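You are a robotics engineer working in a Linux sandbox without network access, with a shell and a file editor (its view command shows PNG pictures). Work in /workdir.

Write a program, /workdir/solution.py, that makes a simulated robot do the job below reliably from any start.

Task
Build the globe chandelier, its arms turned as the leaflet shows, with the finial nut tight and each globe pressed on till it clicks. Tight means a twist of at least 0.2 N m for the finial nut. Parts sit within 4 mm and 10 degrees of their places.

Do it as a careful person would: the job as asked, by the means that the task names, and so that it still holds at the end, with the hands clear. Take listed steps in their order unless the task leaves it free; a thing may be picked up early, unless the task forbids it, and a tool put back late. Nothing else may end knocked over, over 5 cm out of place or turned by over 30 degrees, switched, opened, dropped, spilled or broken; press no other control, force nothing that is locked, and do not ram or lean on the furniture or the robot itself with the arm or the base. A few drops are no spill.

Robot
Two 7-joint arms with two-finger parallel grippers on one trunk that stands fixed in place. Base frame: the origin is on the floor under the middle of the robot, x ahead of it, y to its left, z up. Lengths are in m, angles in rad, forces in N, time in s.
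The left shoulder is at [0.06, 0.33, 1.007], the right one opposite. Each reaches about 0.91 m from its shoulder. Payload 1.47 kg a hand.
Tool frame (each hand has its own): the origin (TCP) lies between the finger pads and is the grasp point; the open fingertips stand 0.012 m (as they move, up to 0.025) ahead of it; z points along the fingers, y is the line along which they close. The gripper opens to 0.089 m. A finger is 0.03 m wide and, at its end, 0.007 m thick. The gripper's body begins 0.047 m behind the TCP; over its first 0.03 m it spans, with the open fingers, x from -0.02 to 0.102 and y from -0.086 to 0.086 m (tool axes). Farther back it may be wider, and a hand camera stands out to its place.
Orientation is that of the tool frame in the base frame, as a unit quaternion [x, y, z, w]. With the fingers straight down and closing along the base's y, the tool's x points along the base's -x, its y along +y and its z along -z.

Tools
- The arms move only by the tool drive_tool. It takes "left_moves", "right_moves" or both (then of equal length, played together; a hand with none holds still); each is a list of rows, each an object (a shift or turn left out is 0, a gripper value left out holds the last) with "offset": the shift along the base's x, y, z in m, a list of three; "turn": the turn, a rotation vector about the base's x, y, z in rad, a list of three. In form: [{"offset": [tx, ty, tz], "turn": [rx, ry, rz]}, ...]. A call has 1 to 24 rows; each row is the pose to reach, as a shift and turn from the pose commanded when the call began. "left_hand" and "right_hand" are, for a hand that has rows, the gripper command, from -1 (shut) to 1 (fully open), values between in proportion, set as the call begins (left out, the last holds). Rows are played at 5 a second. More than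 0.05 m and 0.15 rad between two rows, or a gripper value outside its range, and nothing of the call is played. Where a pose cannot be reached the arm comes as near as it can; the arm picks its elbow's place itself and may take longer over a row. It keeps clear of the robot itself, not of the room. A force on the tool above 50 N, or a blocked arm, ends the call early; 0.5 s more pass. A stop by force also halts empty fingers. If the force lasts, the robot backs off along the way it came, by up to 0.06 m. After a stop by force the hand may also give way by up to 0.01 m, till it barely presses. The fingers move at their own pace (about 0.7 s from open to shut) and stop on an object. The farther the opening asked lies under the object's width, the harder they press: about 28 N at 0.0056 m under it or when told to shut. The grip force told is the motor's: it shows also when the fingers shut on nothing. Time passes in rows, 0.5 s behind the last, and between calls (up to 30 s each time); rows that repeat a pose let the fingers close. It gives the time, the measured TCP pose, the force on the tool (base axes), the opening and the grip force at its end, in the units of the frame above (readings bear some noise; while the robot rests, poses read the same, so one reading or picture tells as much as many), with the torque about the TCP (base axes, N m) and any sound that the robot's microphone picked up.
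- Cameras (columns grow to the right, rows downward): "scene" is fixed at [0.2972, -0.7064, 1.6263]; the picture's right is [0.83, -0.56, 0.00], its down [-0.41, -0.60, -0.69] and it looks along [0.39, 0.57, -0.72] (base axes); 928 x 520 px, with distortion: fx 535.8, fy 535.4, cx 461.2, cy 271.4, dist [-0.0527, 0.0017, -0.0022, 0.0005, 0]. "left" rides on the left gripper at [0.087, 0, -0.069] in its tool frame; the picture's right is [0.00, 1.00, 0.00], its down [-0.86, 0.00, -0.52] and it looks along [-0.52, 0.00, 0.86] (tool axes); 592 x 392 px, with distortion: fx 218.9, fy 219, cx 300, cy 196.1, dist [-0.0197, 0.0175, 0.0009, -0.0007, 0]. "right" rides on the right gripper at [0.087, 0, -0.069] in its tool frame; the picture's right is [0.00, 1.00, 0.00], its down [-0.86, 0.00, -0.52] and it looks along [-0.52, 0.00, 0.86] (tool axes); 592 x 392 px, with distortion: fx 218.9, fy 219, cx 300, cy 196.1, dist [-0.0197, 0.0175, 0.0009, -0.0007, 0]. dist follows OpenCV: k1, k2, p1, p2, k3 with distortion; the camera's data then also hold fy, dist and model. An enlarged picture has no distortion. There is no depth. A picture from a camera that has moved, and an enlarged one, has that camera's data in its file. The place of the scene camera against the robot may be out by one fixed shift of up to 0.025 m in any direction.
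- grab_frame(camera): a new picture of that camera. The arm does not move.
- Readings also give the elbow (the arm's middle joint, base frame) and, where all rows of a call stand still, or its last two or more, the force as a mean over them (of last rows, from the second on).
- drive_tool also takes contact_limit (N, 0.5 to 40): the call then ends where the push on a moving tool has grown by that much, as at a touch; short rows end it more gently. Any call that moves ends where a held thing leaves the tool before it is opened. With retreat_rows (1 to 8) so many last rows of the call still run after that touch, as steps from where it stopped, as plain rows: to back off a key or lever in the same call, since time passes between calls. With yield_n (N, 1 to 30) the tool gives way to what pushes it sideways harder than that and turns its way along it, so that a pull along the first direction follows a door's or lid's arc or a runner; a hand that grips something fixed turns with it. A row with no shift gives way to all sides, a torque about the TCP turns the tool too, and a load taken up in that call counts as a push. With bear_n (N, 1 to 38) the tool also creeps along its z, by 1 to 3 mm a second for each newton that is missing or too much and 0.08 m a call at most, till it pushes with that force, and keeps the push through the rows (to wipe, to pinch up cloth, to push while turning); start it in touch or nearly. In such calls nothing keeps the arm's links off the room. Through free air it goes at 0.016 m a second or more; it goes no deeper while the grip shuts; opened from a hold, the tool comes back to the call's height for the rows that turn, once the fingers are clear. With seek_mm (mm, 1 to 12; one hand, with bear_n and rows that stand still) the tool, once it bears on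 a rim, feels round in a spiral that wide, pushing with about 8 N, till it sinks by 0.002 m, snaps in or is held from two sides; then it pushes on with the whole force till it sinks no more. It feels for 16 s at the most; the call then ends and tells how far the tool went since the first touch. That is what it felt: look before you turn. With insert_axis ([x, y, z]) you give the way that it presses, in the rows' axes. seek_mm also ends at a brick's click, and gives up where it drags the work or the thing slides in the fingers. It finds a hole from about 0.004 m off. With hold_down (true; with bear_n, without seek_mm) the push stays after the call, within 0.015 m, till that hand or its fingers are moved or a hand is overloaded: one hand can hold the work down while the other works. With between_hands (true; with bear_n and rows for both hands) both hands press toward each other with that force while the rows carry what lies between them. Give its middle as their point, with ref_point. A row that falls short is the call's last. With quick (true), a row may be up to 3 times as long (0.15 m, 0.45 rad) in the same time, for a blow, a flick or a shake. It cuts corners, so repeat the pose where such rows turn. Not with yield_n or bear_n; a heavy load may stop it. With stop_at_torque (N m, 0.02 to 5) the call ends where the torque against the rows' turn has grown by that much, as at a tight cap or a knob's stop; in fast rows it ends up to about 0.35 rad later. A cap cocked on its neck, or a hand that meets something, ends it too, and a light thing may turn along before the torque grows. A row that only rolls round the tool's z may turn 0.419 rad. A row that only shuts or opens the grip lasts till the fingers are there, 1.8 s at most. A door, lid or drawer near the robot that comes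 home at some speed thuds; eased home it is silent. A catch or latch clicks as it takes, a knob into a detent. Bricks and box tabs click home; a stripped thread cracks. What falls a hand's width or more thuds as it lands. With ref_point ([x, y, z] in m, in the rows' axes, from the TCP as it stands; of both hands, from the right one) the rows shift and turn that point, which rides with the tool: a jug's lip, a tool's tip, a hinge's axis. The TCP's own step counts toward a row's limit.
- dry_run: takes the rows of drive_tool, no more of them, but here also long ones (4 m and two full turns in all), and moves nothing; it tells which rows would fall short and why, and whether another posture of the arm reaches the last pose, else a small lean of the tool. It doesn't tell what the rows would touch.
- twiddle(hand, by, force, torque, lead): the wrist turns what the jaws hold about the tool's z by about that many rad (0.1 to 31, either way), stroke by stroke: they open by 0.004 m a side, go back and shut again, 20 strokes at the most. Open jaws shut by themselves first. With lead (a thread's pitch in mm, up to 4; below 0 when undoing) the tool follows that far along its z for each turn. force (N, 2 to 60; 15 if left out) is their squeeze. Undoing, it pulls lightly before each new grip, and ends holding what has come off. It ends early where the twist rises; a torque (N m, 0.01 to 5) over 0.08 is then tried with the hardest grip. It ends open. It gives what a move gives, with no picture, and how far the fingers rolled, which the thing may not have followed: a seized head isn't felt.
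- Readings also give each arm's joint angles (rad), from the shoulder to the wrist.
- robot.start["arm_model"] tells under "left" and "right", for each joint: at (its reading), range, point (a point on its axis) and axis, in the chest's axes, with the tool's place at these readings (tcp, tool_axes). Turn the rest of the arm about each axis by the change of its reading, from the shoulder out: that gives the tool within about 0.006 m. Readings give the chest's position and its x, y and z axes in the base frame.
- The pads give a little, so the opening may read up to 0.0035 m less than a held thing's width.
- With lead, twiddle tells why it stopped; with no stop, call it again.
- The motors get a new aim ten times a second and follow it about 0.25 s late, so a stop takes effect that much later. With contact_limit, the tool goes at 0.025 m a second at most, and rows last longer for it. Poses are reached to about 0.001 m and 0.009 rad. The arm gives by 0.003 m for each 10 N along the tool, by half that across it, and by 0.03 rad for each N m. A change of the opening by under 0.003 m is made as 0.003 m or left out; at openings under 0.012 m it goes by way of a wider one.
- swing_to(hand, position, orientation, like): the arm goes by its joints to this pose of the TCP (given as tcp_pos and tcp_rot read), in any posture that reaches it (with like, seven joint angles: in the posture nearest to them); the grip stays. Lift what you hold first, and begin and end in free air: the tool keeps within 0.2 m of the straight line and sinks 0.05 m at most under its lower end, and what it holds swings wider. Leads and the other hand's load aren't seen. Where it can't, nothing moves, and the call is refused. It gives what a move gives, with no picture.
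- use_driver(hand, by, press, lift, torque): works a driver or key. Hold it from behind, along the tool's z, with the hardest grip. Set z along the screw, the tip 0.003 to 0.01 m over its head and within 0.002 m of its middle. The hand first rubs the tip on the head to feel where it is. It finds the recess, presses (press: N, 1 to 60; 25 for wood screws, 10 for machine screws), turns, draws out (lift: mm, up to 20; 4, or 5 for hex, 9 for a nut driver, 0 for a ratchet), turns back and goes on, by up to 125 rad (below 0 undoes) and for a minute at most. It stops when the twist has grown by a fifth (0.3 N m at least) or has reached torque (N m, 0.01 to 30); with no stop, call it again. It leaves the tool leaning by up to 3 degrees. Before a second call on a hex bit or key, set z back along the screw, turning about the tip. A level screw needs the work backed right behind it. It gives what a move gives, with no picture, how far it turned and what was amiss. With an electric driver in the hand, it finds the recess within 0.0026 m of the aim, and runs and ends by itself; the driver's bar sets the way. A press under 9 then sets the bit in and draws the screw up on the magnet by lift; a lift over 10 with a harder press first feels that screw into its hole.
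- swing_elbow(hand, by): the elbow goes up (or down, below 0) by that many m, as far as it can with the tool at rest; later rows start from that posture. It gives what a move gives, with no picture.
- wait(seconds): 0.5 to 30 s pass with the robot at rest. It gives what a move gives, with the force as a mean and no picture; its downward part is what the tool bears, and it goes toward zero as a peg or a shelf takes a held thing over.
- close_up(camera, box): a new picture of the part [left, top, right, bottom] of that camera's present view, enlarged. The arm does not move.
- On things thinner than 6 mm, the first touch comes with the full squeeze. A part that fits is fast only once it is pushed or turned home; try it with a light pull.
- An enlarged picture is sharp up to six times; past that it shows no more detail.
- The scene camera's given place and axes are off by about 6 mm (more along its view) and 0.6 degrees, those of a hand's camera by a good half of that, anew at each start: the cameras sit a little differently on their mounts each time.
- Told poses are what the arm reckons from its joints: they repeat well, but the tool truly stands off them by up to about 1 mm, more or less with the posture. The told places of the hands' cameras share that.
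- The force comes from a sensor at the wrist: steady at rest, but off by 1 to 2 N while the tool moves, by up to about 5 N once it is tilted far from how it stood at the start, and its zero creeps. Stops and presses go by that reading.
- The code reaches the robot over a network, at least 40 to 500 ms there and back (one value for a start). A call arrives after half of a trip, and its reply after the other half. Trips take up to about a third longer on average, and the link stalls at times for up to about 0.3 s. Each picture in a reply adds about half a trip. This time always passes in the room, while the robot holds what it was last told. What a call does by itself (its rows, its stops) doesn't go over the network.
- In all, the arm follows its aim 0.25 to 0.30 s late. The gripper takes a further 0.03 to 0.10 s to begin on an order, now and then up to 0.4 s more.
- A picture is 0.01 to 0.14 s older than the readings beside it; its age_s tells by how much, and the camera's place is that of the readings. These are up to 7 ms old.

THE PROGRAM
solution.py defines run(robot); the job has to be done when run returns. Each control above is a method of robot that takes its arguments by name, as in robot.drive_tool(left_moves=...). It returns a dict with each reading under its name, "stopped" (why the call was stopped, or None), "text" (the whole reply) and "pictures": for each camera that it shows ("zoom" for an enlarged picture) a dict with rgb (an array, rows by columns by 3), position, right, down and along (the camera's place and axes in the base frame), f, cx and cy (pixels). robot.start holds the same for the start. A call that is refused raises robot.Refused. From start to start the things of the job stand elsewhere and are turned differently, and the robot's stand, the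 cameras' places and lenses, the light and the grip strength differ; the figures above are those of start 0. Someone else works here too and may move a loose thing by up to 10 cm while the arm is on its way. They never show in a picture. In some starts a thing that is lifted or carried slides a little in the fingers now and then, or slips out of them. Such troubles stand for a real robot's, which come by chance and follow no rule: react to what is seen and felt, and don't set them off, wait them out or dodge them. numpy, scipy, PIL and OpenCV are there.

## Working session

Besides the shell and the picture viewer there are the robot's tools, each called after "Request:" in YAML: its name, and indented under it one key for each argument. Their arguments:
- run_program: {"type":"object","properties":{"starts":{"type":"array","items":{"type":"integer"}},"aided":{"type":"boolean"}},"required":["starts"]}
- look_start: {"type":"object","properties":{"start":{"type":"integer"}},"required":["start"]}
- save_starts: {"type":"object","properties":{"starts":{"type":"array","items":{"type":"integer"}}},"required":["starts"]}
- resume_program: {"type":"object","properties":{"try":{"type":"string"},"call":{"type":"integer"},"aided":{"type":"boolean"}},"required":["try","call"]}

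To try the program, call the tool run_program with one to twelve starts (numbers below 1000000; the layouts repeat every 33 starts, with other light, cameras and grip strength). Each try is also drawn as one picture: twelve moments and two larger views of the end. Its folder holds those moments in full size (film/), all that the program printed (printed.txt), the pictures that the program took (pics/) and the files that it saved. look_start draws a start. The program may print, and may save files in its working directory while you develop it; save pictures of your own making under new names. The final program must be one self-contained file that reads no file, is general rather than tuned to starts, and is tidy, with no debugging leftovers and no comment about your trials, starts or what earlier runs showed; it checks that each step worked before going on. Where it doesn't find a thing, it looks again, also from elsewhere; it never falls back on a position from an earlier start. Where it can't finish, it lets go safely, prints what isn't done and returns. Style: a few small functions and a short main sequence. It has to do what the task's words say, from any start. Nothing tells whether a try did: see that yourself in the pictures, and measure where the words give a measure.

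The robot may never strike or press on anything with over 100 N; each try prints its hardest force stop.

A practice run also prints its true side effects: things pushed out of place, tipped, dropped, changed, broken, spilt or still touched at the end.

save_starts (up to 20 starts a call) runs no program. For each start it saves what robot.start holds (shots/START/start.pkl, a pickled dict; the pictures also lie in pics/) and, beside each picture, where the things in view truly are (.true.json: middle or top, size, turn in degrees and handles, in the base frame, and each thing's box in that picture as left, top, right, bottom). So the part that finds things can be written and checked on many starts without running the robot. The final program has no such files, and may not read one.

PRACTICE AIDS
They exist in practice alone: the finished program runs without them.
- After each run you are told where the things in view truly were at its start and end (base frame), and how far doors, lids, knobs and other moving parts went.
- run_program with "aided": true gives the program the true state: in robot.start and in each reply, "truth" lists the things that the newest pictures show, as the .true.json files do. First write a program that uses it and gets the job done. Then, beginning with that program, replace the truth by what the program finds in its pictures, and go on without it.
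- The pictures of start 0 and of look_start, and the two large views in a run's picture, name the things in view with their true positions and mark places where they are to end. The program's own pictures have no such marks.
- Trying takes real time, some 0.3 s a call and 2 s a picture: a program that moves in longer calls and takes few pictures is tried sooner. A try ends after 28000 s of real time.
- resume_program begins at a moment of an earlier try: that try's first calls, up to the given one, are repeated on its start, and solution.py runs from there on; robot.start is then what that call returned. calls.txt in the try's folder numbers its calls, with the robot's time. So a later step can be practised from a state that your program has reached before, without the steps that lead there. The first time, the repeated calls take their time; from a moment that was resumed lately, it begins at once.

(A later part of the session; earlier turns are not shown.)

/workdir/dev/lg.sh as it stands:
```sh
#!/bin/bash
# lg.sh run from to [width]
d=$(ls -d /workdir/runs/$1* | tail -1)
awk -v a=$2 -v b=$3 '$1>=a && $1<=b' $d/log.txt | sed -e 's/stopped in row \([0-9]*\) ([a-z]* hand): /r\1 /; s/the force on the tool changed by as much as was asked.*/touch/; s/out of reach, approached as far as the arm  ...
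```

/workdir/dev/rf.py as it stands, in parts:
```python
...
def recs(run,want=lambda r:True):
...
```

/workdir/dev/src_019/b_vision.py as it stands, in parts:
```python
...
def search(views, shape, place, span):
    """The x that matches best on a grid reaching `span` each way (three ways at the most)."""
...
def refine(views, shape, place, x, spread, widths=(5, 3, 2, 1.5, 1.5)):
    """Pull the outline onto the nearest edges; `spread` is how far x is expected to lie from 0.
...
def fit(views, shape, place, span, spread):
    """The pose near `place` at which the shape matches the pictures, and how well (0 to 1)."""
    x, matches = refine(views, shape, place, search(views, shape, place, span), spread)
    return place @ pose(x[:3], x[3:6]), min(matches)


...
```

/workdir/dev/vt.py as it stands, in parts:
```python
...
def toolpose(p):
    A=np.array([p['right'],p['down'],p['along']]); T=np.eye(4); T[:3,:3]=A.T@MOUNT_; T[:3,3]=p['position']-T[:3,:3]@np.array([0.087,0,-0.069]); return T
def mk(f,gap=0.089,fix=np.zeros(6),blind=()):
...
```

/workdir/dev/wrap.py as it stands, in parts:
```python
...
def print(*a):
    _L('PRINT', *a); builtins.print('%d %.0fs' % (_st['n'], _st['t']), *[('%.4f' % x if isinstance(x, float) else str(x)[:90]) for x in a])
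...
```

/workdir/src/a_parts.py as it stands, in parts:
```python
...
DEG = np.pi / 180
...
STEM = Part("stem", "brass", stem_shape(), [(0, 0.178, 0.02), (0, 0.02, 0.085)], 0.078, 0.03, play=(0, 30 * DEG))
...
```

View /workdir/runs/021_start66/film.png

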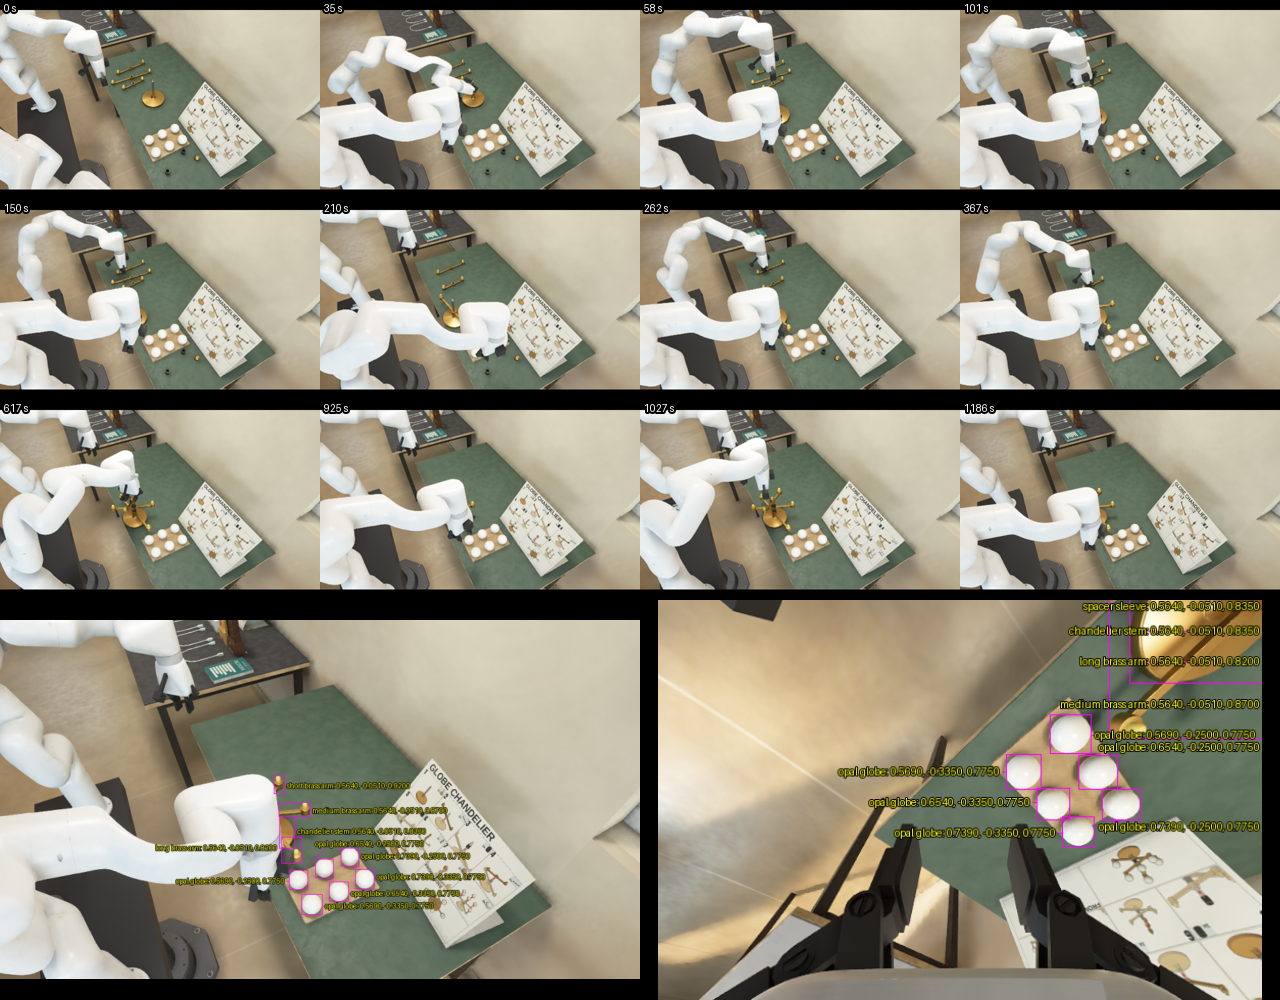

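```bash
cd /workdir; dev/lg.sh 021_start66 305 470 200 | grep -E "FIT|SPOT|PRINT|STOP" | head -60
```

```text
308 889s SPOT finial nut []
310 892s SPOT finial nut ['0.750 0.014 0']
311 892s FIT find finial nut [311] (0.7336 0.0306 0.7400 y0.0 r-0.0 p0.0) q0.40 FAIL d [-16.4 16.6 -0. ] truth [0.564,-0.051] z0.920 y-138 t0
313 898s SPOT finial nut []
315 901s SPOT finial nut ['0.824 -0.294 0']
316 901s FIT find finial nut [316] (0.8218 -0.2861 0.7400 y-0.0 r-0.0 p0.0) q0.53 d [-2.2 7.9 0. ] truth [0.564,-0.051] z0.920 y-138 t0
320 910s FIT take finial nut [320] (0.8220 -0.2844 0.7398 y143.3 r0.0 p0.0) q0.58 d [ 0.9 -1.6 -0.2] truth [0.564,-0.051] z0.920 y-138 t0
323 915s r take<fetch [ 0.8033 -0.27 0.8029] y143 l30.1 F [-1.2,-0.8,0.2] T [0.1,-0.13,0.11] g 0.0378 q 0.4 1.0 1.0 STOP r1 touch
325 918s PRINT Trying again: the finial nut is not in the fingers.
331 931s SPOT stem ['0.572 -0.050 0','0.636 -0.054 0','0.732 -0.070 0']
333 931s FIT survey stem [332,333] (0.5646 -0.0509 0.7412 y99.6 r0.0 p-0.0) q0.51 d [-0.9 -0.1 1.2] truth [0.564,-0.051] z0.740 y-80 t0
336 938s SPOT finial nut []
338 942s SPOT finial nut []
340 947s SPOT finial nut ['0.836 -0.290 0']
341 947s FIT find finial nut [341] (0.8360 -0.2981 0.7400 y-0.0 r0.0 p0.0) q0.50 d [ 0. -8.1 -0. ] truth [0.564,-0.051] z0.920 y-138 t0
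346 960s FIT take finial nut [346] (0.8361 -0.3026 0.7401 y142.4 r-0.0 p0.0) q0.52 d [-2.8 3.5 0.1] truth [0.564,-0.051] z0.920 y-138 t0
349 964s r take<fetch [ 0.8131 -0.2852 0.8129] y142 l29.8 F [-0.7,-1.0,0.0] T [0.12,-0.08,0.1] g 0.0378 q 0.5 1.1 0.8 STOP r1 touch
351 967s PRINT Trying again: the finial nut is not in the fingers.
358 982s SPOT finial nut []
360 985s SPOT finial nut []
362 989s SPOT finial nut ['0.840 -0.288 0']
363 989s FIT find finial nut [363] (0.8395 -0.2980 0.7400 y-0.0 r0.0 p-0.0) q0.49 d [ -0.5 -10. -0. ] truth [0.564,-0.051] z0.920 y-138 t0
368 1001s FIT take finial nut [368] (0.8394 -0.3029 0.7401 y142.4 r-0.0 p0.0) q0.49 d [-2.9 4. 0.1] truth [0.564,-0.051] z0.920 y-138 t0
371 1006s r take<fetch [ 0.8177 -0.2862 0.8097] y142 l29.9 F [-0.9,-1.1,0.8] T [0.16,-0.07,0.13] g 0.0378 q 0.4 1.0 0.9 STOP r1 touch
373 1008s PRINT Trying again: the finial nut is not in the fingers.
380 1023s SPOT stem ['0.572 -0.050 0','0.636 -0.054 0','0.732 -0.070 0']
382 1023s FIT survey stem [381,382] (0.5645 -0.0509 0.7414 y99.6 r0.0 p-0.0) q0.50 d [0. 0. 1.4] truth [0.564,-0.051] z0.740 y-80 t0
385 1029s SPOT finial nut []
387 1033s SPOT finial nut []
389 1038s SPOT finial nut []
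391 1041s SPOT finial nut ['0.844 -0.296 0']
392 1041s FIT find finial nut [392] (0.8511 -0.2878 0.7399 y-0.0 r-0.0 p0.0) q0.56 d [ 7.1 8.2 -0.1] truth [0.564,-0.051] z0.920 y-138 t0
396 1050s FIT take finial nut [396] (0.8444 -0.2845 0.7399 y-136.9 r0.0 p0.0) q0.43 FAIL d [ 2.6 -7. -0. ] truth [0.564,-0.051] z0.920 y-138 t0
396 1050s PRINT Trying again: the finial nut is not where it should be.
401 1061s SPOT finial nut []
403 1065s SPOT finial nut []
405 1070s SPOT finial nut ['0.848 -0.290 0']
406 1070s FIT find finial nut [406] (0.8468 -0.2976 0.7399 y0.0 r0.0 p0.0) q0.55 d [-1.2 -7.6 -0.1] truth [0.564,-0.051] z0.920 y-138 t0
411 1083s FIT take finial nut [411] (0.8467 -0.3036 0.7399 y142.4 r-0.0 p0.0) q0.50 d [-3.5 4.8 -0. ] truth [0.564,-0.051] z0.920 y-138 t0
414 1088s r take<fetch [ 0.826 -0.2881 0.8071] y142 l30.3 F [-0.6,-1.3,0.4] T [0.18,-0.05,0.11] g 0.0378 q 0.4 1.1 0.9 STOP r1 touch
416 1090s PRINT Trying again: the finial nut is not in the fingers.
423 1105s SPOT stem ['0.572 -0.050 0','0.636 -0.054 0','0.732 -0.070 0']
425 1105s FIT survey stem [424,425] (0.5643 -0.0508 0.7410 y99.6 r0.0 p0.0) q0.51 d [0.1 0.2 1. ] truth [0.564,-0.051] z0.740 y-80 t0
428 1112s SPOT finial nut []
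430 1115s SPOT finial nut []
432 1119s SPOT finial nut []
434 1122s SPOT finial nut ['0.854 -0.296 0']
435 1122s FIT find finial nut [435] (0.8556 -0.2881 0.7400 y0.0 r-0.0 p0.0) q0.49 d [1.6 7.9 0. ] truth [0.564,-0.051] z0.920 y-138 t0
439 1130s FIT take finial nut [439] (0.8575 -0.2849 0.7400 y-137.0 r0.0 p-0.0) q0.50 d [-3.5 -1. -0.1] truth [0.564,-0.051] z0.920 y-138 t0
442 1136s r take<fetch [ 0.8433 -0.2988 0.7962] y-137 l30.0 F [-1.9,-1.0,0.5] T [0.09,-0.21,-0.03] g 0.0378 q -0.0 1.1 -1.1 STOP r2 touch
444 1139s PRINT Trying again: the finial nut is not in the fingers.
449 1149s SPOT finial nut []
451 1153s SPOT finial nut []
453 1157s SPOT finial nut []
455 1160s SPOT finial nut ['0.880 -0.294 0']
456 1160s FIT find finial nut [456] (0.8810 -0.2827 0.7400 y-0.0 r-0.0 p0.0) q0.51 d [ 1. 11.3 -0. ] truth [0.564,-0.051] z0.920 y-138 t0
460 1170s FIT take finial nut [460] (0.8779 -0.2817 0.7397 y143.3 r0.0 p-0.0) q0.60 d [ 3.1 1. -0.3] truth [0.564,-0.051] z0.920 y-138 t0
463 1175s r take<fetch [ 0.8572 -0.2648 0.8074] y143 l29.9 F [-0.8,-1.2,0.4] T [0.16,-0.09,0.11] g 0.0378 q 0.3 1.3 0.9 STOP r1 touch
465 1177s PRINT Stopped: the finial nut is not in the fingers. Not done: putting on the finial nut,putting on the globe,putting on the globe,putting on the globe,putting on the globe,putting on the gl
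```

```bash
cd /workdir; cat runs/021_start84/printed.txt; dev/lg.sh 021_start84 0 260 210 | grep -E "FIT|SPOT|PRINT|STOP|CAL" | head -90
```

```text
30 47s Trying again: the stem has not come all the way.
71 104s Trying again: the stem is not where it stood.
128 194s Trying again: the long arm is not in the fingers.
152 226s Trying again: the long arm is not in the fingers.
204 301s Trying again: the long arm is not on its seat.
251 354s Trying again: the long arm is not where it should be.
303 414s Trying again: the long arm is not where it should be.
352 467s Trying again: the long arm is not where it should be.
406 526s Trying again: the long arm is not where it should be.
457 585s Stopped: the long arm is not where it should be. Not done: putting on the long arm, puttin
7 17s SPOT stem ['0.684 0.020 0']
9 17s FIT find stem [8,9] (0.6833 0.0211 0.7420 y4.1 r-0.0 p0.0) q0.79 d [-0.7 1.1 2. ] truth [0.69,0.025] z0.740 y-55 t0
14 24s FIT bring_stem stem [13,14] (0.6864 0.0241 0.7419 y66.7 r-0.0 p0.0) q0.51 d [ 4.1 -1.5 -0.1] truth [0.69,0.025] z0.740 y-55 t0
30 47s FIT bring_stem stem [29,30] (0.5902 -0.0450 0.7382 y98.1 r0.0 p0.0) q0.85 d [ 1.4 -20.8 -1.8] truth [0.599,-0.041] z0.740 y-20 t0
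30 47s PRINT Trying again: the stem has not come all the way.
36 61s SPOT stem ['0.592 -0.044 0']
38 61s FIT find stem [37,38] (0.5927 -0.0449 0.7413 y-20.9 r-0.0 p0.0) q0.95 d [ 0.7 -0.9 1.3] truth [0.599,-0.041] z0.740 y-20 t0
43 69s FIT bring_stem stem [42,43] (0.5840 -0.0463 0.7413 y95.4 r0.0 p0.0) q0.49 d [0. 8.8 0.1] truth [0.599,-0.041] z0.740 y-20 t0
57 86s FIT bring_stem stem [56,57] (0.5762 -0.0513 0.7383 y97.5 r0.0 p0.0) q0.81 d [-2.4 -5.9 -1.7] truth [0.586,-0.047] z0.740 y-20 t0
71 104s CAL [61] [-0.22 -5.77 0. 0.02 -0.02 -0.54 1.38 0.18 0.79 -0.12 0.04 -0.01] [0.8 0.92 0.16 0.25 0.01 0.25 0. 0.31]
71 104s CAL [61] [ 1.32 -10.34 0. -0.74 -0.16 0.25 -0.5 -3.05 1.58 -1.32 0.53 0.35] [0.93 0.99 0.38 0.65 0.26 0.72 0.26 0.57]
71 104s PRINT Trying again: the stem is not where it stood.
87 130s CAL [77] [ 0.59 -9.01 0. 0.03 -0.03 -0.29 1.71 1.09 1.71 -0.34 0.11 0.04] [0.81 0.95 0.44 0.56 0.03 0.41 0. 0.59]
87 130s CAL [77] [ 1.87 -10.9 0. -0.33 -0.03 2.35 0.51 1.01 3.78 -0.68 0.4 0.26] [0.96 0.99 0.45 0.8 0.66 0.82 0.4 0.84]
103 158s CAL [93] [-0.03 0.03 -0. 0.05 -0.19 -0.5 -2.05 -2.92 -6.67 -0.17 -0.11 0.02] [0.81 0.93 0.94 0.99 0.93 0.98 0.79 0.95]
103 158s CAL [93] [ 0.21 0.71 -0. 0.07 0.02 0.14 -0.55 -1.87 -2.77 0.03 -0.31 -0.13] [0.95 0.92 0.96 0.97 0.97 0.99 0.91 0.94]
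109 172s SPOT long arm ['0.782 0.394 -3','0.818 0.392 -3','0.690 0.300 3','0.930 0.390 0','0.784 0.302 3','0.828 0.306 3']
111 172s FIT find long arm [110,111] (0.7878 0.3949 0.7405 y-3.9 r0.0 p-0.0) q0.16 FAIL d [5.8 1.2 0.5] truth [0.681,0.301] z0.740 y2 t0
113 172s FIT find long arm [112,113] (0.8214 0.3928 0.7400 y-3.9 r-0.0 p0.0) q0.32 FAIL d [3.4 0.9 0. ] truth [0.681,0.301] z0.740 y2 t0
115 172s FIT find long arm [114,115] (0.6801 0.2994 0.7432 y2.4 r-0.0 p-0.0) q0.93 d [-9.9 -0.1 3.2] truth [0.681,0.301] z0.740 y2 t0
120 182s FIT take long arm [119,120] (0.6784 0.2995 0.7431 y2.4 r-0.0 p-0.0) q0.88 d [-1.7 0.2 -0.1] truth [0.681,0.301] z0.740 y2 t0
126 192s l take<pick_up [0.5984 0.2963 0.8255] y3 l0.4 F [0.7,-0.5,-0.2] T [0.08,0.13,0.0] g 0.0 q 0.0 0.4 -3.0 STOP r4 the held thing left the tool; the commanded pose is now the measured one 
128 194s PRINT Trying again: the long arm is not in the fingers.
133 202s SPOT long arm ['0.782 0.394 -3','0.820 0.392 -3','0.690 0.300 3','0.784 0.304 3','0.930 0.390 0','0.826 0.306 3']
135 202s FIT find long arm [134,135] (0.7875 0.3950 0.7406 y-3.9 r0.0 p-0.0) q0.18 FAIL d [5.4 1.3 0.6] truth [0.681,0.301] z0.740 y3 t0
137 202s FIT find long arm [136,137] (0.8212 0.3930 0.7398 y-3.9 r-0.0 p0.0) q0.32 FAIL d [ 1.2 1.1 -0.2] truth [0.681,0.301] z0.740 y3 t0
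139 202s FIT find long arm [138,139] (0.6810 0.2997 0.7423 y3.0 r-0.0 p-0.0) q0.84 d [-9. 0.1 2.3] truth [0.681,0.301] z0.740 y3 t0
144 214s FIT take long arm [143,144] (0.6798 0.2998 0.7426 y2.9 r-0.0 p-0.0) q0.67 d [-1.2 0.2 0.3] truth [0.681,0.301] z0.740 y3 t0
150 224s l take<pick_up [0.6003 0.2956 0.8508] y3 l0.2 F [0.8,-0.3,-0.3] T [0.05,0.12,0.01] g 0.0 q -0.0 0.4 -3.0 STOP r5 the held thing left the tool; the commanded pose is now the measured one 
152 226s PRINT Trying again: the long arm is not in the fingers.
157 235s SPOT stem ['0.588 -0.048 0']
159 235s FIT survey stem [158,159] (0.5865 -0.0484 0.7397 y100.4 r-0.0 p-0.0) q0.91 d [-0.5 -0.4 -0.3] truth [0.586,-0.047] z0.740 y-20 t0
162 241s SPOT long arm ['0.782 0.394 -3','0.818 0.392 -3','0.692 0.298 3','0.784 0.302 3','0.826 0.304 3','0.930 0.390 0']
164 241s FIT find long arm [163,164] (0.7876 0.3949 0.7407 y-3.9 r0.0 p-0.0) q0.18 FAIL d [5.6 1.2 0.7] truth [0.683,0.299] z0.740 y3 t0
166 241s FIT find long arm [165,166] (0.8214 0.3929 0.7399 y-3.9 r-0.0 p0.0) q0.30 FAIL d [ 3.3 1. -0.1] truth [0.683,0.299] z0.740 y3 t0
168 241s FIT find long arm [167,168] (0.6820 0.2979 0.7425 y2.8 r-0.0 p-0.0) q0.84 d [-10. 0.4 2.5] truth [0.683,0.299] z0.740 y3 t0
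173 251s FIT take long arm [172,173] (0.6800 0.2979 0.7433 y2.7 r-0.0 p-0.0) q0.89 d [-2. 0.1 0.8] truth [0.683,0.299] z0.740 y3 t0
185 273s FIT sight stem [184,185] (0.5860 -0.0451 0.7401 y99.7 r0.0 p0.0) q0.92 d [ 3.3 -0.1 0.1] truth [0.586,-0.047] z0.740 y-20 t0
187 273s FIT check_hold long arm [186,187] (0.5620 -0.1646 0.9474 y-79.6 r0.3 p-1.0) q0.88 d [-1. -0.3 -1.9] truth [0.563,-0.167] z0.943 y-79 t0
187 273s FIT check_hold long arm [186,187] (0.5620 -0.1646 0.9474 y-79.6 r0.3 p-1.0) q0.88 d [-0.7 -0.3 2.2] truth [0.563,-0.167] z0.943 y-79 t0
187 273s FIT check_hold long arm [186,187] (0.5620 -0.1645 0.9474 y-79.6 r0.3 p-1.0) q0.88 d [-1.5 -0.3 -6.1] truth [0.563,-0.167] z0.943 y-79 t0
187 273s FIT check_hold long arm [186,187] (0.5622 -0.1627 0.9377 y-79.4 r0.3 p2.9) q0.33 FAIL d [-1.5 0.1 -3.5] truth [0.563,-0.167] z0.943 y-79 t0
187 273s FIT check_hold long arm [186,187] (0.5614 -0.1613 0.9317 y-79.6 r0.3 p5.5) q0.24 FAIL d [-1.8 -0.5 -5.5] truth [0.563,-0.167] z0.943 y-79 t0
189 280s l lower<put_on [0.5732 0.0336 0.9469] y-81 l0.6 F [0.4,1.4,-1.9] T [0.26,0.15,0.01] g 0.0121 q 0.6 0.4 2.2 STOP r7 touch
190 281s l lower<put_on [0.5731 0.0335 0.9471] y-81 l0.5 F [-0.5,2.3,-1.0] T [0.19,0.17,-0.05] g 0.0121 q 0.6 0.4 2.2 STOP r2 touch
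192 281s FIT check_hold long arm [191,192] (0.5849 -0.0451 0.9202 y-80.8 r-0.1 p-0.6) q0.86 d [ 0.3 -0.4 2. ] truth [0.586,-0.048] z0.916 y-81 t0
192 281s FIT check_hold long arm [191,192] (0.5850 -0.0445 0.9168 y-80.6 r-0.2 p0.6) q0.44 FAIL d [ 0. -0.2 2.7] truth [0.586,-0.048] z0.916 y-81 t0
192 281s FIT check_hold long arm [191,192] (0.5850 -0.0451 0.9202 y-80.8 r-0.1 p-0.6) q0.87 d [-0. -0.3 -2.2] truth [0.586,-0.048] z0.916 y-81 t0
192 281s FIT check_hold long arm [191,192] (0.5846 -0.0440 0.9087 y-80.8 r-0.1 p3.4) q0.32 FAIL d [ 0.4 -0.5 -1.2] truth [0.586,-0.048] z0.916 y-81 t0
192 281s FIT check_hold long arm [191,192] (0.5841 -0.0420 0.9013 y-80.9 r-0.2 p6.6) q0.21 FAIL d [-0.2 -0.6 -4.7] truth [0.586,-0.048] z0.916 y-81 t0
195 292s l lower<put_on [0.5717 0.0341 0.8343] y-80 l0.8 F [-0.3,1.9,-2.0] T [0.24,0.16,-0.06] g 0.0121 q 0.6 0.6 2.2 STOP r9 touch
196 294s l lower<put_on [0.5715 0.0339 0.8306] y-80 l0.8 F [0.3,0.6,-2.6] T [0.21,0.15,-0.02] g 0.0121 q 0.6 0.6 2.2 STOP r3 touch
197 295s l lower<put_on [0.5718 0.034 0.8302] y-80 l0.6 F [0.8,-0.3,-2.9] T [0.24,0.14,0.02] g 0.0121 q 0.6 0.6 2.2 STOP r2 touch
201 298s FIT seen_on_seat long arm [200,201] (0.5855 -0.0458 0.8038 y-80.2 r0.0 p-0.0) q0.61 d [ 0.6 -0.6 3.8] truth [0.586,-0.047] z0.800 y-80 t0
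204 301s FIT seen_on_seat long arm [203,204] (0.5862 -0.0468 0.7954 y-80.2 r-0.0 p-0.0) q0.39 FAIL d [ 1.7 -0.1 -4.6] truth [0.586,-0.047] z0.800 y-80 t0
204 301s PRINT Trying again: the long arm is not on its seat.
210 315s SPOT long arm ['0.782 0.394 -3','0.820 0.392 -3','0.932 0.390 0','0.998 0.390 0']
212 315s FIT find long arm [211,212] (0.7879 0.3950 0.7406 y-3.9 r0.0 p-0.0) q0.17 FAIL d [5.8 1.3 0.6] truth [0.586,-0.047] z0.800 y-80 t0
214 315s FIT find long arm [213,214] (0.8215 0.3929 0.7399 y-3.8 r-0.0 p0.0) q0.32 FAIL d [ 1.4 1. -0.1] truth [0.586,-0.047] z0.800 y-80 t0
216 315s FIT find long arm [215,216] (0.9335 0.3901 0.7400 y-1.3 r0.0 p-0.0) q0.09 FAIL d [ 1.5 0.1 -0. ] truth [0.586,-0.047] z0.800 y-80 t0
218 315s FIT find long arm [217,218] (0.9777 0.3971 0.7398 y4.0 r0.0 p0.0) q0.04 FAIL d [-20.3 7.1 -0.2] truth [0.586,-0.047] z0.800 y-80 t0
220 324s SPOT long arm ['0.732 0.184 3','0.714 0.400 -3','0.676 0.182 3','0.924 0.404 6','0.592 -0.030 -81','0.998 0.392 0']
222 324s FIT find long arm [221,222] (0.7301 0.1879 0.7396 y4.5 r-0.0 p-0.0) q0.20 FAIL d [-1.7 4. -0.4] truth [0.586,-0.047] z0.800 y-80 t0
224 324s FIT find long arm [223,224] (0.7045 0.4046 0.7403 y-3.8 r0.0 p-0.0) q0.00 FAIL d [-9.7 4.1 0.3] truth [0.586,-0.047] z0.800 y-80 t0
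226 324s FIT find long arm [225,226] (0.6607 0.1820 0.7410 y4.5 r0.0 p-0.0) q0.04 FAIL d [-15.3 0.8 1. ] truth [0.586,-0.047] z0.800 y-80 t0
228 324s FIT find long arm [227,228] (0.9340 0.4059 0.7401 y4.3 r0.0 p0.0) q0.16 FAIL d [10.2 0.8 0.1] truth [0.586,-0.047] z0.800 y-80 t0
230 324s FIT find long arm [229,230] (0.5940 -0.0354 0.7401 y-80.7 r0.0 p-0.0) q0.39 FAIL d [5.6 1.1 0.1] truth [0.586,-0.047] z0.800 y-80 t0
232 324s FIT find long arm [231,232] (0.9760 0.3894 0.7401 y-2.9 r0.0 p0.0) q0.34 FAIL d [-22. -2.6 0.1] truth [0.586,-0.047] z0.800 y-80 t0
234 335s SPOT long arm ['0.778 0.394 -3','0.934 0.386 -3','0.998 0.386 0']
236 335s FIT find long arm [235,236] (0.7866 0.3933 0.7404 y-4.0 r0.0 p-0.0) q0.17 FAIL d [ 8.6 -0.2 0.4] truth [0.586,-0.047] z0.800 y-80 t0
238 335s FIT find long arm [237,238] (0.9322 0.3827 0.7393 y-4.1 r0.0 p0.0) q0.21 FAIL d [-1.6 -3.4 -0.7] truth [0.586,-0.047] z0.800 y-80 t0
240 335s FIT find long arm [239,240] (0.9868 0.3768 0.7398 y-5.2 r-0.0 p-0.0) q0.04 FAIL d [-11.2 -9.2 -0.2] truth [0.586,-0.047] z0.800 y-80 t0
242 342s SPOT long arm ['0.770 0.394 -3','0.820 0.392 -3','0.872 0.388 -3','0.934 0.390 0','0.998 0.388 0']
244 342s FIT find long arm [243,244] (0.7868 0.3940 0.7401 y-4.2 r0.0 p-0.0) q0.09 FAIL d [16.8 0.9 0.1] truth [0.586,-0.047] z0.800 y-80 t0
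246 342s FIT find long arm [245,246] (0.8214 0.3921 0.7388 y-4.2 r-0.0 p0.0) q0.49 d [ 1.4 0.2 -1.2] truth [0.586,-0.047] z0.800 y-80 t0
251 354s FIT take long arm [250,251] (0.8170 0.3920 0.7375 y-4.0 r-0.0 p-0.0) q0.29 FAIL d [-4.4 -0.4 -1.3] truth [0.586,-0.047] z0.800 y-80 t0
251 354s PRINT Trying again: the long arm is not where it should be.
257 370s SPOT stem ['0.588 -0.046 0']
259 370s FIT survey stem [258,259] (0.5863 -0.0484 0.7397 y100.5 r-0.0 p-0.0) q0.90 d [-3.2 0.3 -0.3] truth [0.586,-0.047] z0.740 y-20 t0
```

```bash
cd /workdir; cat dev/rf.py; cat dev/margins.py; nproc; free -g | head -2
```

```text
# records of a run: recs(run) yields dicts with views rebuilt from the saved pictures
from vt import *
import os
def picmap(d):
    calls=[int(l.split()[0]) for l in open(d+'/calls.txt') if l.split()[-1] in ('grab_frame','close_up')]
    files=sorted(f for f in glob.glob(d+'/pics/*.png') if not os.path.basename(f).startswith('000'))
    files.sort(key=lambda f:int(os.path.basename(f).split('_')[0]))
    return dict(zip(calls,files))
def recs(run,want=lambda r:True):
    d='/workdir/runs/'+run; pm=picmap(d); f=open(d+'/fits.pkl','rb')
    while True:
        try: r=pickle.load(f)
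        except (EOFError,pickle.UnpicklingError): return
        o=dict(kind=r[0],name=r[2],ids=[p['id'] for p,_,_ in r[1]],rest=r[3:],run=run)
        if not want(o) or any(i not in pm for i in o['ids']): continue
        vs=[]
        for p,fix,h in r[1]:
            p=dict(p); p['rgb']=cv2.imread(pm[p['id']])[...,::-1].copy(); v=View(p,fix); v.hidden=cv2.imdecode(h,0); vs.append(v)
        o['views']=vs; yield o
def sheet(ims,out,cols=2,w=700):
    h=w*2//3; cs=[]
    for im in ims:
        s=min(w/im.shape[1],h/im.shape[0]); im=cv2.resize(im,None,fx=s,fy=s,interpolation=cv2.INTER_AREA); c=np.zeros((h,w,3),np.uint8); c[:im.shape[0],:im.shape[1]]=im[:h,:w]; cs.append(c)
    while len(cs)%cols: cs.append(np.zeros((h,w,3),np.uint8))
    cv2.imwrite(out,np.vstack([np.hstack(cs[i:i+cols]) for i in range(0,len(cs),cols)])[...,::-1])
if __name__=='__main__':
    # rf.py run id id ... -> /tmp/o.png
    ids=set(map(int,sys.argv[2:])); ims=[]
    for r in recs(sys.argv[1],lambda r:ids&set(r['ids'])):
        for v in r['views']:
            if r['kind']=='fit': im=draw(v,[np.array(p,float) for p in r['rest'][0]],r['rest'][-1][0])
            else: im=draw(v)
            cv2.putText(im,'%d %s'%(v.picture['id'],r['name']),(4,20),0,.6,(255,255,0),1); ims.append(im)
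    sheet(ims,'/tmp/o.png',*((2,700) if len(ims)<=4 else (3,520) if len(ims)<=9 else (4,400)))
import sys,glob,re,collections,numpy as np
Q=collections.defaultdict(list)
for d in sorted(glob.glob('/workdir/runs/%s_start*'%sys.argv[1]),key=lambda s:int(s.split('start')[-1])):
    L=open(d+'/log.txt').read().splitlines(); s=d.split('start')[-1]
    F=lambda l:np.array(eval(re.search(r' F (\[.*?\])',l).group(1)))
    P=lambda l:np.array(re.search(r'\[([-\d. ]+)\] y',l).group(1).split(),float)
    clicks=[(l.split()[3][:7],F(L[i-1])[2] if ' F ' in L[i-1] else 0,F(l)[2]) for i,l in enumerate(L) if 'snap' in l]
    th=[l for l in L if ' start_thread' in l]; tw=[float(re.search(r"rolled': ([-\d.]+)",l).group(1)) for l in L if 'fingers rolled' in l]
    heard=collections.Counter(re.search(r"heard': '([^']*)",l).group(1)+':'+l.split()[3].split('<')[0] for l in L if 'heard' in l and 'snap' not in l)
    print(s,'click',' '.join('%s%.0f'%('' if c[0].startswith('press') else c[0],max(c[1:])) for c in clicks),'| pull',' '.join('%.1f/%.1fN'%((P(b)-P(a))[2]*1000,F(b)[2]) for a,b in zip(th,th[1:]) if F(b)[2]<F(a)[2]-1 or P(b)[2]-P(a)[2]>.001),'| rolled %.0f'%sum(tw),'| maxF %.0f'%max(np.linalg.norm(F(l)) for l in L if ' F [' in l and 'press' not in l),dict(heard), 'OOR',sum('out of reach' in l for l in L))
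    best={}
    for l in L:
        m=re.match(r'(\d+) \d+s FIT (\w+) ([a-z ]+) \[.* q([\d.]+)',l)
        if m: k=(m.group(2),m.group(3)); best[k,m.group(1)]=max(best.get((k,m.group(1)),0),float(m.group(4)))
    for (k,n),q in best.items(): Q[k].append((q,s,n))
for k,v in sorted(Q.items()):
    v.sort(); print('%-28s n%3d med %.2f low'%(' '.join(k),len(v),v[len(v)//2][0]),' '.join('%.2f(%s:%s)'%x for x in v[:5] if x[0]<.7))
2
               total        used        free      shared  buff/cache   available
Mem:               3           0           3           0           0           3
```

```bash
cd /workdir; for d in runs/01[6-9]* runs/02*; do echo -n "$(basename $d) "; grep -E "FIT (find|bring_stem) stem" $d/log.txt | sed -e 's/.*(\([-0-9.]*\) \([-0-9.]*\) .*q\([0-9.]*\).*truth \[\([-0-9.]*\), \([-0-9.]*\)\].*/\1 \2 \3 \4 \5/' | awk '{printf "q%s(%.0f,%.0f) ", $3, ($1-$4)*1000, ($2-$5)*1000}'; grep CAL $d/log.txt | awk 'NR%2==0' | sed -e 's/.*\] \[\([^]]*\)\]$/\1/' | awk '{m=1; for(i=1;i<=NF;i++) if($i<m) m=$i; printf "| cal %.2f ", m}'; echo; done
```

```text
016_start10 q0.91(4,-0) q0.80(1,-0) q0.74(1,-1) | cal -2.16 | cal -3.39 | cal -2.10 
016_start11 q0.93(4,-1) q0.67(7,-4) q0.84(7,0) | cal -0.06 | cal -0.07 
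016_start12 q0.94(3,0) q0.53(4,-2) q0.76(1,-1) | cal -0.08 | cal -0.03 
016_start13 q0.92(1,4) q0.71(3,5) q0.81(2,5) | cal -5.23 | cal -3.54 
016_start14 q0.88(1,0) q0.76(1,0) q0.64(3,-0) | cal -1.84 | cal -1.64 
016_start7 q0.90(6,-3) q0.45(3,-3) q0.68(3,-3) | cal -0.01 | cal -0.09 
016_start8 q0.88(1,5) q0.61(4,3) q0.71(1,3) | cal -4.31 | cal -0.81 
016_start9 q0.91(3,-3) q0.66(6,-2) q0.79(5,-2) | cal -5.61 | cal -6.35 
017_start12 q0.92(3,-0) q0.73(4,-2) q0.80(1,-1) | cal 0.92 | cal 0.95 
017_start15 q0.91(3,-4) q0.76(6,-7) q0.84(6,-4) | cal 0.93 | cal 0.96 
017_start16 q0.78(1,3) q0.71(-3,2) q0.82(-4,0) | cal 0.93 | cal 0.96 
017_start17 q0.94(-4,1) q0.81(-0,1) q0.84(-1,2) | cal 0.92 | cal 0.89 
017_start18 q0.90(7,1) q0.71(10,-3) q0.79(6,4) | cal 0.95 | cal 0.95 
017_start19 q0.84(1,2) q0.76(4,2) q0.84(4,1) | cal 0.95 | cal 0.34 
017_start3 q0.80(-4,-2) q0.80(-4,-3) q0.84(-3,-2) | cal 0.92 | cal 0.91 
017_start34 q0.68(-8,-3) q0.81(-10,2) q0.76(-7,-3) | cal 0.81 | cal 0.89 
017_start39 q0.74(-1,1) q0.74(-2,1) q0.80(-1,0) | cal 0.95 | cal 0.94 
017_start47 q0.76(-3,-7) q0.84(-8,-3) q0.83(-4,-6) | cal 0.79 | cal 0.83 
018_start16 q0.78(1,3) q0.72(-4,3) q0.82(-4,1) | cal 0.93 | cal 0.94 
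018_start35 q0.73(-1,2) q0.73(-3,1) q0.83(-2,0) | cal 0.93 | cal 0.94 
018_start36 q0.89(3,0) q0.79(-4,1) q0.76(1,1) | cal 0.93 | cal 0.97 
018_start37 q0.81(-3,-2) q0.81(-3,-2) q0.83(-4,-2) | cal 0.93 | cal 0.95 
018_start38 q0.85(3,0) q0.77(6,1) q0.85(5,1) | cal 0.86 | cal 0.86 
018_start40 q0.79(-5,1) q0.77(-2,1) q0.84(-2,-0) | cal 0.53 | cal 0.62 
018_start41 q0.95(2,-1) q0.73(3,-1) q0.84(3,-1) | cal 0.93 | cal 0.91 
018_start47 q0.84(-2,-7) q0.77(-11,-2) q0.84(-4,-6) | cal 0.71 | cal 0.89 
019_start33 q0.85(-2,-3) q0.85(-3,-3) q0.84(-3,-2) | cal 0.93 | cal 0.93 
019_start42 q0.80(-3,2) q0.82(-5,1) q0.86(-3,-0) | cal 0.92 | cal 0.94 
019_start43 q0.78(-5,1) q0.62(-9,-3) q0.83(-8,-0) | cal 0.87 | cal 0.88 
019_start44 q0.94(-2,1) q0.81(-5,3) q0.84(-3,0) | cal 0.93 | cal 0.93 
019_start45 q0.96(0,-2) q0.82(0,-2) q0.85(0,-2) | cal 0.94 | cal 0.95 
019_start46 q0.96(1,3) q0.73(3,4) q0.87(3,4) | cal 0.92 | cal 0.94 
019_start48 q0.89(-3,-0) q0.80(-4,1) q0.86(-2,-0) | cal 0.91 | cal 0.93 
019_start49 q0.95(2,2) q0.78(3,1) q0.87(3,2) | cal 0.94 | cal 0.90 
019_start50 q0.94(-1,2) q0.77(-1,3) q0.90(-2,3) | cal 0.92 | cal 0.90 
019_start51 q0.82(-0,-3) q0.74(-2,-2) q0.84(-0,-2) | cal 0.91 | cal 0.95 
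019_start52 q0.86(0,0) q0.81(3,2) q0.85(4,1) | cal 0.94 | cal 0.97 
019_start67 q0.93(0,-0) q0.79(1,-1) q0.86(1,0) | cal 0.94 | cal 0.96 
020_start0 q0.84(0,0) q0.77(-1,0) q0.86(1,1) | cal 0.95 
020_start1 q0.84(3,0) q0.70(4,-2) q0.87(4,-0) | cal 0.89 
020_start11 q0.94(3,-1) q0.72(7,-4) q0.83(6,1) | cal 0.93 
020_start17 q0.94(-4,1) q0.89(-1,2) q0.80(-4,0) | cal 0.89 
020_start4 q0.79(-2,4) q0.79(-8,2) q0.87(-4,3) | cal 0.91 
020_start7 q0.93(6,-3) q0.70(3,-3) q0.86(3,-3) | cal 0.95 
020_start8 q0.97(1,5) q0.76(4,3) q0.85(0,4) | cal 0.96 
020_start9 q0.86(3,-3) q0.74(6,-2) q0.86(5,-2) | cal 0.93 
021_start66 q0.85(5,-3) q0.77(7,-0) q0.87(5,-1) q0.94(4,-3) q0.77(7,-1) q0.87(5,-1) | cal 0.93 | cal 0.94 
021_start76 q0.72(1,1) q0.73(-2,1) q0.87(-2,1) q0.94(-0,0) q0.79(-3,1) q0.86(-2,1) | cal 0.88 | cal 0.93 
021_start78 q0.82(-0,1) q0.76(-7,2) q0.87(-5,-0) q0.95(-1,-0) q0.82(-6,-1) q0.88(-5,0) | cal 0.67 | cal 0.93 
021_start79 q0.95(2,-3) q0.74(7,-2) q0.88(5,-1) q0.97(3,-2) q0.77(6,-1) q0.86(5,-1) | cal 0.94 | cal 0.95 
021_start80 q0.97(7,1) q0.70(10,-1) q0.87(7,2) q0.92(6,2) q0.80(9,3) q0.86(8,2) | cal 0.94 | cal 0.95 
021_start84 q0.79(-7,-4) q0.51(-4,-1) q0.85(-9,-4) q0.95(-6,-4) q0.49(-15,-5) q0.81(-10,-4) | cal 0.26 | cal 0.40 | cal 0.91 
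```

```bash
cd /workdir; cat dev/vt.py; cat > dev/t_cal.py <<'EOF'
from rf import *
import time
runs=sorted(os.path.basename(d) for p in sys.argv[1:] for d in glob.glob('/workdir/runs/'+p))
SP=[0.005, 0.005, 0, 0.003, 0.003, 0.1] + [0.003] * 3 + [0.007] * 3
def new(views,stem):
    groups={}
    for v in views: groups.setdefault(tuple(np.round(v.picture['position'],3)),[]).append(v)
    seen=[fit(g,STEM.shape,stem,(0.018,0.018),(0.012,0.012))[0] for g in groups.values()]
    st=stem.copy(); st[:3,3]=np.mean(seen,0)[:3,3]
    x=search(views,STEM.shape,st,[0]*6+[0.01,0.01])
    x,_=refine(views,STEM.shape[:1],st,x,SP,(10,6,3))
    x,m=refine(views,STEM.shape,st,x,SP,(8,5,3,2,1.5,1.5))
    return st,x,m
for run in runs:
    rs=list(recs(run,lambda r:r['kind']=='cal'))
    for a,b in zip(rs[::2],rs[1::2]):
        stem=a['rest'][1]; ox,om=b['rest'][-1]
        t=time.time(); st,x,m=new(a['views'],stem)
        u=np.repeat([1000,1/DEG],3)
        print(run,a['ids'][0],'old %.2f'%min(om),'new %.2f %.2f'%(min(m),np.percentile(m,30)),'mean off',(x[:2]*1000).round(1),'init',((st-stem)[:2,3]*1000).round(1),'fix',(x[6:]*u).round(1),'d',((x-ox)[6:]*u).round(1),'%.0fs'%(time.time()-t),flush=True)
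EOF
cd dev; python t_cal.py 021_start84 017_start19 018_start40 018_start47 021_start78 017_start34 017_start47 019_start43 021_start80
```

```text
import sys; sys.path.insert(0,'/workdir/dev')
from vis import load, save, hcat, vcat
import glob, json, time, pickle
for _f in sorted(glob.glob('/workdir/src/[ab]*.py')): exec(compile(open(_f).read(),_f,'exec'))
np.set_printoptions(precision=4, suppress=True, linewidth=200)
MOUNT_=np.array([[0,1,0],[-.857,0,-.5153],[-.5153,0,.857]])
def toolpose(p):
    A=np.array([p['right'],p['down'],p['along']]); T=np.eye(4); T[:3,:3]=A.T@MOUNT_; T[:3,3]=p['position']-T[:3,:3]@np.array([0.087,0,-0.069]); return T
def mk(f,gap=0.089,fix=np.zeros(6),blind=()):
    p=load(f); T=toolpose(p); return View(p,fix,[moved(q,T) for q in finger_shape(gap)]+list(blind))
def draw(v,shape=None,place=None,scale=1,refix=np.zeros(6)):
    im=cv2.resize(v.rgb,None,fx=scale,fy=scale,interpolation=cv2.INTER_CUBIC)
    m=cv2.resize(v.hidden,None,fx=scale,fy=scale,interpolation=cv2.INTER_NEAREST)
    cs,_=cv2.findContours(m,cv2.RETR_LIST,cv2.CHAIN_APPROX_NONE); cv2.drawContours(im,cs,-1,(0,255,255),1)
    if shape is not None:
        h,n,_=traced(v,shape,place,np.r_[np.zeros(6),refix])
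        for u in h: cv2.circle(im,tuple((((u+0.5)*scale-0.5)*16).round().astype(int)),14,(255,0,0),-1,cv2.LINE_AA,4)
    return im
def txt(p): return '(%.4f %.4f %.4f y%.1f)'%(*p[:3,3],bearing(p[:3,0])/DEG)
017_start19 35 old 0.95 new 0.96 0.97 mean off [-0.6 -1.1] init [-5.4 -1.1] fix [-1.5 -0.  -7.2 -0.  -0.1  0. ] d [ 0.  0. -0.  0. -0.  0.] 2s
017_start19 51 old 0.34 new 0.40 0.94 mean off [-0.2 -0.7] init [-0.6  1.5] fix [-2.7  0.8 -3.8  0.2 -0.3 -0.1] d [ 0.1  0.8  0.2  0.1 -0.   0. ] 2s
017_start34 33 old 0.81 new 0.81 0.93 mean off [-1.1  0.2] init [7.2 3.8] fix [ 0.4  1.6  5.3 -0.5  0.4  0.2] d [-0. -0. -0. -0.  0. -0.] 2s
017_start34 49 old 0.89 new 0.89 0.94 mean off [0.3 0.2] init [0.2 0.1] fix [ 0.8 -3.5 -2.5  0.2 -0.3 -0.3] d [ 0. -0. -0. -0. -0. -0.] 2s
017_start47 32 old 0.79 new 0.79 0.93 mean off [0.3 0.6] init [5.3 5.1] fix [ 3.6 -1.4  2.9 -0.5  0.4  0.2] d [-0.1  0.  -0.   0.   0.  -0. ] 2s
017_start47 48 old 0.83 new 0.80 0.93 mean off [ 0.4 -1.9] init [-1.2 -0.2] fix [ -3.    0.6 -10.2  -0.8  -0.1   0. ] d [ 0.  -0.   0.1 -0.  -0.  -0. ] 2s
018_start40 31 old 0.53 new 0.53 0.94 mean off [0.1 0.6] init [3.6 1.2] fix [-0.8  3.1  0.3 -0.4  0.1  0.1] d [-0. -0.  0. -0.  0. -0.] 2s
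018_start40 47 old 0.62 new 0.61 0.96 mean off [ 0.1 -0.5] init [-1.2 -1.1] fix [-1.9 -1.6 -1.8 -0.6 -0.1 -0. ] d [-0. -0. -0. -0.  0.  0.] 2s
018_start47 33 old 0.71 new 0.77 0.94 mean off [1.3 0.1] init [5.1 3.7] fix [ 3.7 -1.   3.2 -0.4  0.4  0.2] d [-0.1 -0.1 -0.  -0.   0.  -0. ] 2s
018_start47 49 old 0.89 new 0.87 0.95 mean off [ 0.5 -2.1] init [-1.9 -0.2] fix [ -2.8   1.2 -10.5  -0.7  -0.1   0.1] d [-0.  0.  0.  0.  0. -0.] 2s
019_start43 31 old 0.87 new 0.87 0.94 mean off [1.5 0.4] init [ 9.1 -1.5] fix [-1.2  2.9  6.8 -0.2 -0.1  0. ] d [-0.  0. -0. -0.  0. -0.] 2s
019_start43 47 old 0.88 new 0.88 0.97 mean off [-0.7 -0.2] init [-1.2  1. ] fix [-0.3  2.5  1.4 -0.   0.3  0.2] d [-0.  0. -0.  0.  0. -0.] 2s
021_start78 57 old 0.67 new 0.68 0.96 mean off [0.6 0.3] init [ 5.3 -0.8] fix [-1.  -1.3  3.5 -0.2  0.   0.1] d [-0. -0. -0. -0.  0. -0.] 2s
021_start78 73 old 0.93 new 0.93 0.97 mean off [-0.6  1.5] init [0.6 1.3] fix [-0.9  0.2  9.7 -0.2 -0.   0. ] d [-0.  0.  0.  0.  0. -0.] 2s
021_start80 57 old 0.94 new 0.94 0.96 mean off [-0.1 -0.3] init [-8.6 -3. ] fix [-1.  -2.5 -7.3  0.4 -0.2 -0. ] d [ 0. -0.  0.  0. -0.  0.] 2s
021_start80 73 old 0.95 new 0.95 0.97 mean off [0.2 0.1] init [1.1 0.8] fix [ 1.3  0.4  5.6 -0.7 -0.   0. ] d [-0. -0.  0. -0.  0. -0.] 2s
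021_start84 61 old 0.26 new 0.86 0.94 mean off [ 0.7 -0.3] init [9.9 2.8] fix [ 1.2  3.9  5.  -0.2  0.3  0.2] d [ 1.7  7.   3.4  1.1 -0.2 -0.1] 2s
021_start84 77 old 0.40 new 0.88 0.96 mean off [1.8 0.1] init [10.8  1.9] fix [ 1.2  3.6  5.5 -0.2  0.3  0.1] d [ 0.7  2.5  1.7  0.4 -0.1 -0.1] 2s
021_start84 93 old 0.91 new 0.91 0.95 mean off [ 0.1 -0.1] init [-0.9  0. ] fix [-0.6 -1.9 -2.8  0.  -0.3 -0.1] d [ 0.  0.  0.  0.  0. -0.] 2s
```

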